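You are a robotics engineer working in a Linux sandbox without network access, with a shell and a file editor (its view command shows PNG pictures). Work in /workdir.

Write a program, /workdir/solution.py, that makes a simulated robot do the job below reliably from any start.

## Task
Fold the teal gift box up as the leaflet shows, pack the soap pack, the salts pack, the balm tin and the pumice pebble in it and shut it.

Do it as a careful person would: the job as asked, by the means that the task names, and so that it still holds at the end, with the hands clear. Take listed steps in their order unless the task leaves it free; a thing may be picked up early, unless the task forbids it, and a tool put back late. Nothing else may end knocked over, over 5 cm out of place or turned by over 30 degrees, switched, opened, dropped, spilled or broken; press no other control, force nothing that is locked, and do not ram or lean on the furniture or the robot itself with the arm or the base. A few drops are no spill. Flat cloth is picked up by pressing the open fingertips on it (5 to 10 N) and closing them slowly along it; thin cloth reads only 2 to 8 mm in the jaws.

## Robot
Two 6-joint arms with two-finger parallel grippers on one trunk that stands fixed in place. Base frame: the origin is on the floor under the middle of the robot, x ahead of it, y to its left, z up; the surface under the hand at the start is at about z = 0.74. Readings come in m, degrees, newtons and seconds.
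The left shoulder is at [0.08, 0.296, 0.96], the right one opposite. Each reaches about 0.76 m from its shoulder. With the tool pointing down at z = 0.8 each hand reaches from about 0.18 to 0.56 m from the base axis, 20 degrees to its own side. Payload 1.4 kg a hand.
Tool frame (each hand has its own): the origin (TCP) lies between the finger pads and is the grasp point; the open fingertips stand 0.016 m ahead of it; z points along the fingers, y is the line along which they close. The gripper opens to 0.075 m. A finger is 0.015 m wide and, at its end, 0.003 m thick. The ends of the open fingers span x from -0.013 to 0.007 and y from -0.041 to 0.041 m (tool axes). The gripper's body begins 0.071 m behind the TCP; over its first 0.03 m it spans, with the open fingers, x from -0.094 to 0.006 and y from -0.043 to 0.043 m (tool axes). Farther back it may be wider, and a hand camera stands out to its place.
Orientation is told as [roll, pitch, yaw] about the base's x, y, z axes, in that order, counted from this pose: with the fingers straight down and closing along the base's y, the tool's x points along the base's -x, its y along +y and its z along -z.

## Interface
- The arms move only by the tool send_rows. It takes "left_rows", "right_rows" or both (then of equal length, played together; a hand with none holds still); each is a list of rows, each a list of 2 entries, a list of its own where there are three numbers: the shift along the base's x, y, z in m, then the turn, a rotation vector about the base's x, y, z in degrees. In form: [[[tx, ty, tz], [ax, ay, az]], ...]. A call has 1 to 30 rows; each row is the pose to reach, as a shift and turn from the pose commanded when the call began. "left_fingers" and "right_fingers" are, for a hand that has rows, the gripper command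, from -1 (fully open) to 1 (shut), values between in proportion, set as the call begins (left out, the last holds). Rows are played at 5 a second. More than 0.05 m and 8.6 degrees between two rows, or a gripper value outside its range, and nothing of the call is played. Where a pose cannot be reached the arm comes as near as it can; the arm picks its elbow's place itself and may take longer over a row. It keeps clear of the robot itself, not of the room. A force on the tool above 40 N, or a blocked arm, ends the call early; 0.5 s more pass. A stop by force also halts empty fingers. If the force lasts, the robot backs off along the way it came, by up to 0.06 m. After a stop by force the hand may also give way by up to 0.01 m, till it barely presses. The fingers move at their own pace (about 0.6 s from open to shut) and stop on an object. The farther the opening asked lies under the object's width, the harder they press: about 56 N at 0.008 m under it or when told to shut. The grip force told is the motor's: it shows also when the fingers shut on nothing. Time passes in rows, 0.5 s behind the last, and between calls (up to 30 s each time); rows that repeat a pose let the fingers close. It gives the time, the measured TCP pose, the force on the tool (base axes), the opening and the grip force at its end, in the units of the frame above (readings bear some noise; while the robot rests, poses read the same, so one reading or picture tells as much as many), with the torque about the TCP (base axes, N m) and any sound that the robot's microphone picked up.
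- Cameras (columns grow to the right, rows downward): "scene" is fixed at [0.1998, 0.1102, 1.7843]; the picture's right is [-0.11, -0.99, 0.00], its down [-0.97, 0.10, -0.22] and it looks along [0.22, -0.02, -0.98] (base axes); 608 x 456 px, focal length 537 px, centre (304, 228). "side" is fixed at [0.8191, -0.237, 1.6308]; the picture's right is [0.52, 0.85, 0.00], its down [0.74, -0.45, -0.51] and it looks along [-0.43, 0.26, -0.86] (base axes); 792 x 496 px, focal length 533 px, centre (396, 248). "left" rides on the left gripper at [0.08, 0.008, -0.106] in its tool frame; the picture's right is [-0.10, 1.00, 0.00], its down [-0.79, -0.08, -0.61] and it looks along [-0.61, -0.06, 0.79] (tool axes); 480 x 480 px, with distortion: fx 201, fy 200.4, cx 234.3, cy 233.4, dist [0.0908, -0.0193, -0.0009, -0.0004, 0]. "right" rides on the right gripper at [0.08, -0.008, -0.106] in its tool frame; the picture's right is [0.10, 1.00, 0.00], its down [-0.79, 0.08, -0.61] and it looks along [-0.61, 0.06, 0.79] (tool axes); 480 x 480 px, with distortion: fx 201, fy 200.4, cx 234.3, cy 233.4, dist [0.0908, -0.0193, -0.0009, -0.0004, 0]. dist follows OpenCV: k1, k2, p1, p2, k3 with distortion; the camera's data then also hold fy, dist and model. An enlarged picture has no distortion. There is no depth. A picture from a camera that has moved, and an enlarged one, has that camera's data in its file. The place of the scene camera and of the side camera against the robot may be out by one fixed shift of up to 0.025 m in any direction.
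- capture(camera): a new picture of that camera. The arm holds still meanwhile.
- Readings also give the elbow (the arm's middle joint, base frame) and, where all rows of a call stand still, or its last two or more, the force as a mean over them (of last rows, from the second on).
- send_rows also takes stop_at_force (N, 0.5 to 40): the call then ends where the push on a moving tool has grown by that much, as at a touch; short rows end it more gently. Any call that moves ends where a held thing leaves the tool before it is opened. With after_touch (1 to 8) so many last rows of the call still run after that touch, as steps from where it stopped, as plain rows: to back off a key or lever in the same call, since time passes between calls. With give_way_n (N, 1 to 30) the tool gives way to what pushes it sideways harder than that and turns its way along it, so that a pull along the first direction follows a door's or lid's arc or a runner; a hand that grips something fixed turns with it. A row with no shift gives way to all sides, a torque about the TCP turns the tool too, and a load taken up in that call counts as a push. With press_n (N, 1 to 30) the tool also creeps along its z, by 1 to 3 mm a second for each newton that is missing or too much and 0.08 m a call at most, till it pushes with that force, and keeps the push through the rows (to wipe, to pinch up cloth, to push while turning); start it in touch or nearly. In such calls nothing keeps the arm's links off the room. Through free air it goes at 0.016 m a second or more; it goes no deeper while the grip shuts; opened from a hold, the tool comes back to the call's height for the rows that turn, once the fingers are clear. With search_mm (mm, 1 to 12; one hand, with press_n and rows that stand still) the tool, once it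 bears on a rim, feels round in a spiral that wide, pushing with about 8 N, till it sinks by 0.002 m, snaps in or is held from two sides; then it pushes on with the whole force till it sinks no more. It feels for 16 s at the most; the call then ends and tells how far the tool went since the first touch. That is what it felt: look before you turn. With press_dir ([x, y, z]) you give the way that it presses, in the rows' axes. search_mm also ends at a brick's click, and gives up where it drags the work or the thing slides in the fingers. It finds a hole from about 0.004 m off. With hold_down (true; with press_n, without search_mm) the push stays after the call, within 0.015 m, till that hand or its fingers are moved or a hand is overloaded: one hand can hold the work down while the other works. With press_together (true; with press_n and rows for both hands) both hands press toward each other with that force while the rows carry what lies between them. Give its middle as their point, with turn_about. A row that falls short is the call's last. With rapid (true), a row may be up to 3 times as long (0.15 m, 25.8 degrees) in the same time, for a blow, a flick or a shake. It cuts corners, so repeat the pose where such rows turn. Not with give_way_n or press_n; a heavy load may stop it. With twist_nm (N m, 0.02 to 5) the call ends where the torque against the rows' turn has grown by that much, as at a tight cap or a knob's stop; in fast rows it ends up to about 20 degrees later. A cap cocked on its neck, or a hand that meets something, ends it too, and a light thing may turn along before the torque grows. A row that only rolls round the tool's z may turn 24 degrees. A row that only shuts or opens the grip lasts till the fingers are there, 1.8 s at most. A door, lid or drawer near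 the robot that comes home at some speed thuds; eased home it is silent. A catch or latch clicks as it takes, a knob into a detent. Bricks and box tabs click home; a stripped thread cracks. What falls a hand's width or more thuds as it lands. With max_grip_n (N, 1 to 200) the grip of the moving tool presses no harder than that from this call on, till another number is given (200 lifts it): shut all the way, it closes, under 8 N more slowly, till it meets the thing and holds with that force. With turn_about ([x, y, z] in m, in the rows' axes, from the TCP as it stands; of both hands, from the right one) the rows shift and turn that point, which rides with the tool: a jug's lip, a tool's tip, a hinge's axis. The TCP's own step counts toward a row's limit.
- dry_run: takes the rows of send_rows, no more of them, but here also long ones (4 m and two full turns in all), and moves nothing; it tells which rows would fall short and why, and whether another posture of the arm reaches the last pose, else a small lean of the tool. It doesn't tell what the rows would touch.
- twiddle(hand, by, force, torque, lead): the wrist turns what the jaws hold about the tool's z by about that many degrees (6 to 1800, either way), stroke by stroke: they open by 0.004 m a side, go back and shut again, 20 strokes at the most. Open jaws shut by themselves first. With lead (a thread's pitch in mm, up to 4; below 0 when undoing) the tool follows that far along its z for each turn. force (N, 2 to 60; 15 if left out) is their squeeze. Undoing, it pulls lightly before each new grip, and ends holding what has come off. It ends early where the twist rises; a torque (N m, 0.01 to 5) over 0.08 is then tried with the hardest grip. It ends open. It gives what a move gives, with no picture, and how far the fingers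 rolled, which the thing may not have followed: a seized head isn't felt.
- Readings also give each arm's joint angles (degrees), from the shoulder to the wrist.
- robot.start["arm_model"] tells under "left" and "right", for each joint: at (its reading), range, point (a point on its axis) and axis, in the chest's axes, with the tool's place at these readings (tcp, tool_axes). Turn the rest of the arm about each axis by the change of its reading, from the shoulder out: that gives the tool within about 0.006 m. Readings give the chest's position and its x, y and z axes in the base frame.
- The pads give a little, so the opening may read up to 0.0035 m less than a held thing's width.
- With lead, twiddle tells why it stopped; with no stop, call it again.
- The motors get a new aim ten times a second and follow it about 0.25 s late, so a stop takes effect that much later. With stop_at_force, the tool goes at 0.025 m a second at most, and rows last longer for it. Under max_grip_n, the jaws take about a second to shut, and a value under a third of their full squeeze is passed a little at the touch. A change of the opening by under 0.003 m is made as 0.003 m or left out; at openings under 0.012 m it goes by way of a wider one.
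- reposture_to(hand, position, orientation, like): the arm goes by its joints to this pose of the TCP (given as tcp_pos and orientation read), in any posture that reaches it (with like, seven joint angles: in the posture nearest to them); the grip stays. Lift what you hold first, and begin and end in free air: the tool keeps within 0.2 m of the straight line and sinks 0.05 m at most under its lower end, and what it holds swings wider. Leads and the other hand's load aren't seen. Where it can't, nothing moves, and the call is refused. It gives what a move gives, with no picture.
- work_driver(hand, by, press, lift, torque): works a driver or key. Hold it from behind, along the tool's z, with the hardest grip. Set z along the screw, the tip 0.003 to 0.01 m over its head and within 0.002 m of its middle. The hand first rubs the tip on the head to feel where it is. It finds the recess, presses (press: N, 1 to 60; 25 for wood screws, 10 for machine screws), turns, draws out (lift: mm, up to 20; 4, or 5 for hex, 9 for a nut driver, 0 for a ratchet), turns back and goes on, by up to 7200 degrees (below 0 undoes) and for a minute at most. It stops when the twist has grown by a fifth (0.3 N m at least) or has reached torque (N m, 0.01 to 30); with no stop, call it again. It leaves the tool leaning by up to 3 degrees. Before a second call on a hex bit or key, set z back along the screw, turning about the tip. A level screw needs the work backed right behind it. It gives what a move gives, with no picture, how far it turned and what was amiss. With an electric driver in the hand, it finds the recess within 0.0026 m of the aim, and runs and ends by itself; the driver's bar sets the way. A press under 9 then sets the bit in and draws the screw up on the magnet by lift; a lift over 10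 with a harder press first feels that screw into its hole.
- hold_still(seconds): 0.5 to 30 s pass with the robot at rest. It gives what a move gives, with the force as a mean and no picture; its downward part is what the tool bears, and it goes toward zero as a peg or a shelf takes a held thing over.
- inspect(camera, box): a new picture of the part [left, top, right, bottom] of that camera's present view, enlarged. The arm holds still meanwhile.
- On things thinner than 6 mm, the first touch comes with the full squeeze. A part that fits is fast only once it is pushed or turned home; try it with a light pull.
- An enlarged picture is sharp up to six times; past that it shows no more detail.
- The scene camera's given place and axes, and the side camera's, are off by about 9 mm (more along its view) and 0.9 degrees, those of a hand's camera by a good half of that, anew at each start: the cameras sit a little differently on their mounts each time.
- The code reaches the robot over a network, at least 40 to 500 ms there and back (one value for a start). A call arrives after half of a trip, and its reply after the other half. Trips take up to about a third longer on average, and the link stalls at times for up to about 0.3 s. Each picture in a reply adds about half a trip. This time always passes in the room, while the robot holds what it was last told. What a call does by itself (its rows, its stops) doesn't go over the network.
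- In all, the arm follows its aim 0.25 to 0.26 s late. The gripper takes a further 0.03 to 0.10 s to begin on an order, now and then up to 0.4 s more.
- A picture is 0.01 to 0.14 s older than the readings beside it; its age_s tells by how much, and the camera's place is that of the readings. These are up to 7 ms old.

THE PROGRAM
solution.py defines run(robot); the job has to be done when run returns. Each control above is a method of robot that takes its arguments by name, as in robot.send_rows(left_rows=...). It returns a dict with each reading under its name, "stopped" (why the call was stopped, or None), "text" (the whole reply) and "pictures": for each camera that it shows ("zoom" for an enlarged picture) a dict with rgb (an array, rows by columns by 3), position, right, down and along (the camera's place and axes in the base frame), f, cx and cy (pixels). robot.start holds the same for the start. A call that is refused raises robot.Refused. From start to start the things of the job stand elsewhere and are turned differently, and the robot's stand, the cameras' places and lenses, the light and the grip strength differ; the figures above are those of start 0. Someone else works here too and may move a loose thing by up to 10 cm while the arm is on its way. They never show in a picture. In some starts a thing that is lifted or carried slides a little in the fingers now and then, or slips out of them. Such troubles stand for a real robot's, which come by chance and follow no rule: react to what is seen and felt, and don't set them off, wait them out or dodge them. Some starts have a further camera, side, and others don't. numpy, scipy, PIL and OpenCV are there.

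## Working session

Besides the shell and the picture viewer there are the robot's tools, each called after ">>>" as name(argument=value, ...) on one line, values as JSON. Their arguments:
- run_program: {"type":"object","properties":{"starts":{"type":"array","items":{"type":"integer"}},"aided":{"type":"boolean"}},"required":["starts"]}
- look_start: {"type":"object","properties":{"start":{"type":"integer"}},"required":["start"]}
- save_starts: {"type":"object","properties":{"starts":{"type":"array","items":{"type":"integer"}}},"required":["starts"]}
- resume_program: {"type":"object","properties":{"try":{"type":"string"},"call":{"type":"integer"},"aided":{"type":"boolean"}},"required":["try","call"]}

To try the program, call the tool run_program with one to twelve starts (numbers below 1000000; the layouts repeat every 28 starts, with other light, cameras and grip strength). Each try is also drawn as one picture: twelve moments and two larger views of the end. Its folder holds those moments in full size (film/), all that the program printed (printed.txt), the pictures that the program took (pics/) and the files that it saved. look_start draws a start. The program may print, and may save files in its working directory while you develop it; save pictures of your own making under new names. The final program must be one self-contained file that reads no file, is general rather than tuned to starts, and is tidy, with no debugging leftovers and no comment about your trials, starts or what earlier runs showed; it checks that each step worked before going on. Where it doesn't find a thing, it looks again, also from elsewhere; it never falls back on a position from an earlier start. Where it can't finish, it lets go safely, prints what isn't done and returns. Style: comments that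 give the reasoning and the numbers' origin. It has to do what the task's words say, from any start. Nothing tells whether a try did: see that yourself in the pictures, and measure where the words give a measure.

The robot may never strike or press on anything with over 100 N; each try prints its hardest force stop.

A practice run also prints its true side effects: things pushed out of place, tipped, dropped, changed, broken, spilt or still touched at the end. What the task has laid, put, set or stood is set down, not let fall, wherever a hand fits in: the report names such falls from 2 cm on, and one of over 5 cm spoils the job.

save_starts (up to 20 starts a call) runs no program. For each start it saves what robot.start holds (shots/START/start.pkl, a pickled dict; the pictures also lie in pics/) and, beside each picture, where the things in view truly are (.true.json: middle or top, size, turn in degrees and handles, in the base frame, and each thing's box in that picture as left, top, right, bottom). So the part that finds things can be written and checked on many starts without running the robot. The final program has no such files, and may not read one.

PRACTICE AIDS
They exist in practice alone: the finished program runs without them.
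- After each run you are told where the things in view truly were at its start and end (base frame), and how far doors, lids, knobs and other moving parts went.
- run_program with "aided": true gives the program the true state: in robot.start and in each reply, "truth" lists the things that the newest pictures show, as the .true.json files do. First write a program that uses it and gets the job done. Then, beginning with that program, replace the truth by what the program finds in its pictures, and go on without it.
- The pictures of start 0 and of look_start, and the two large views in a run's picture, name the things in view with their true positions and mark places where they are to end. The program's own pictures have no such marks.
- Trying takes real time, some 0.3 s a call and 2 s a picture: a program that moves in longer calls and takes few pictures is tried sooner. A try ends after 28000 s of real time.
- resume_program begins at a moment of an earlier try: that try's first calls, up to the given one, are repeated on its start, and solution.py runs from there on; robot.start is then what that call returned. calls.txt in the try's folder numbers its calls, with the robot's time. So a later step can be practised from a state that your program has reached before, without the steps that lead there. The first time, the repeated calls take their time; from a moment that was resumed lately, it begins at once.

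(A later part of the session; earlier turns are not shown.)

View /workdir/pics/ends106.png

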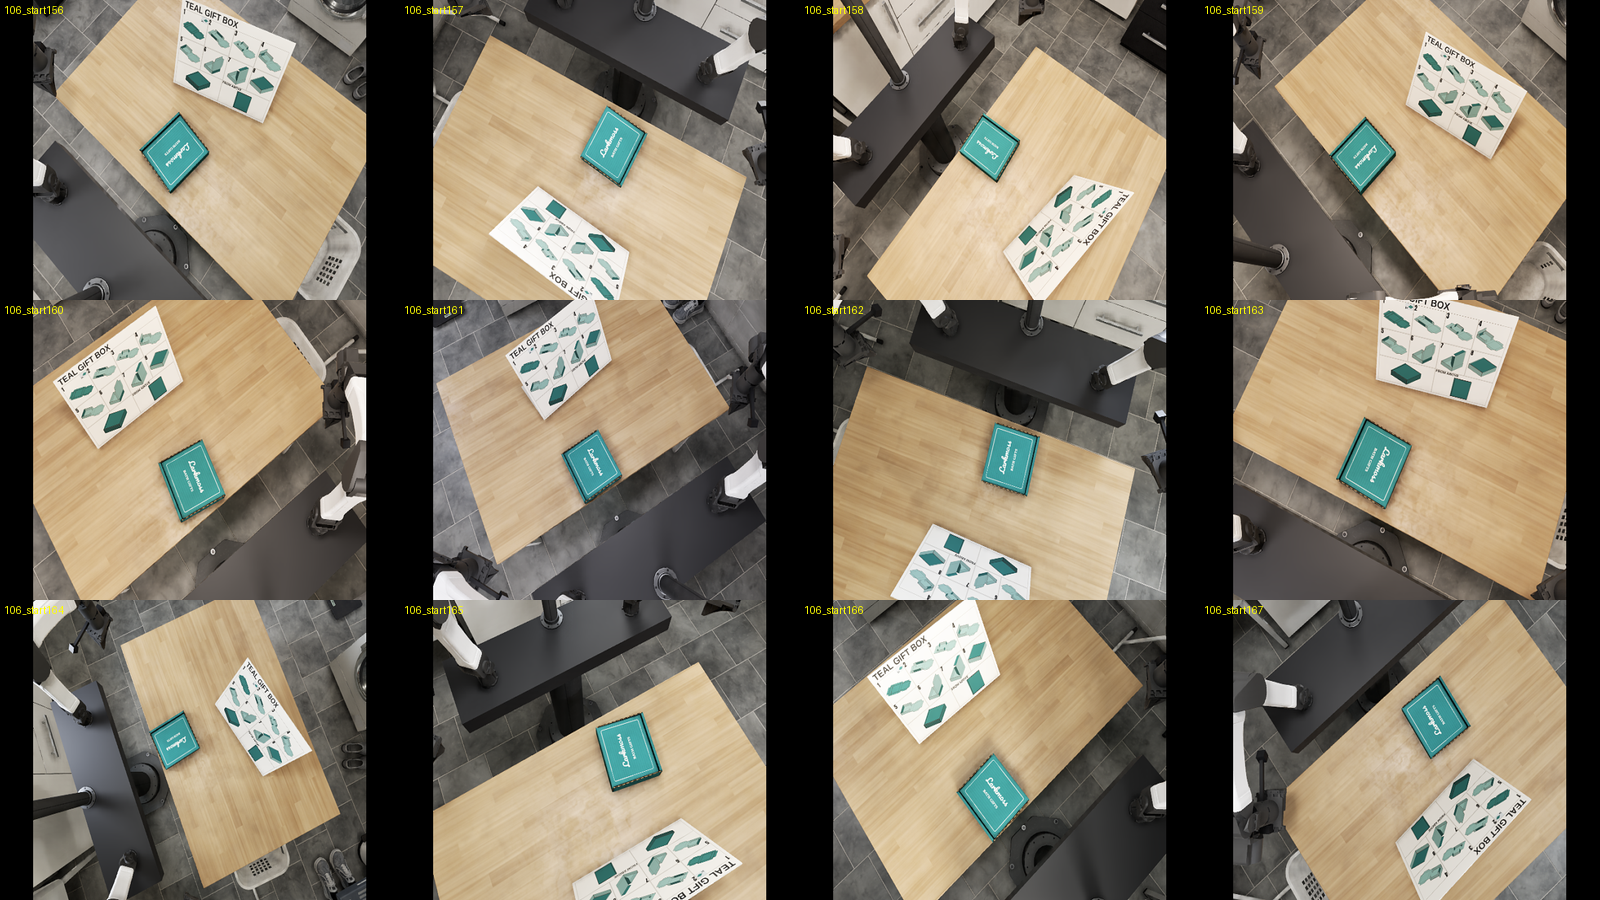

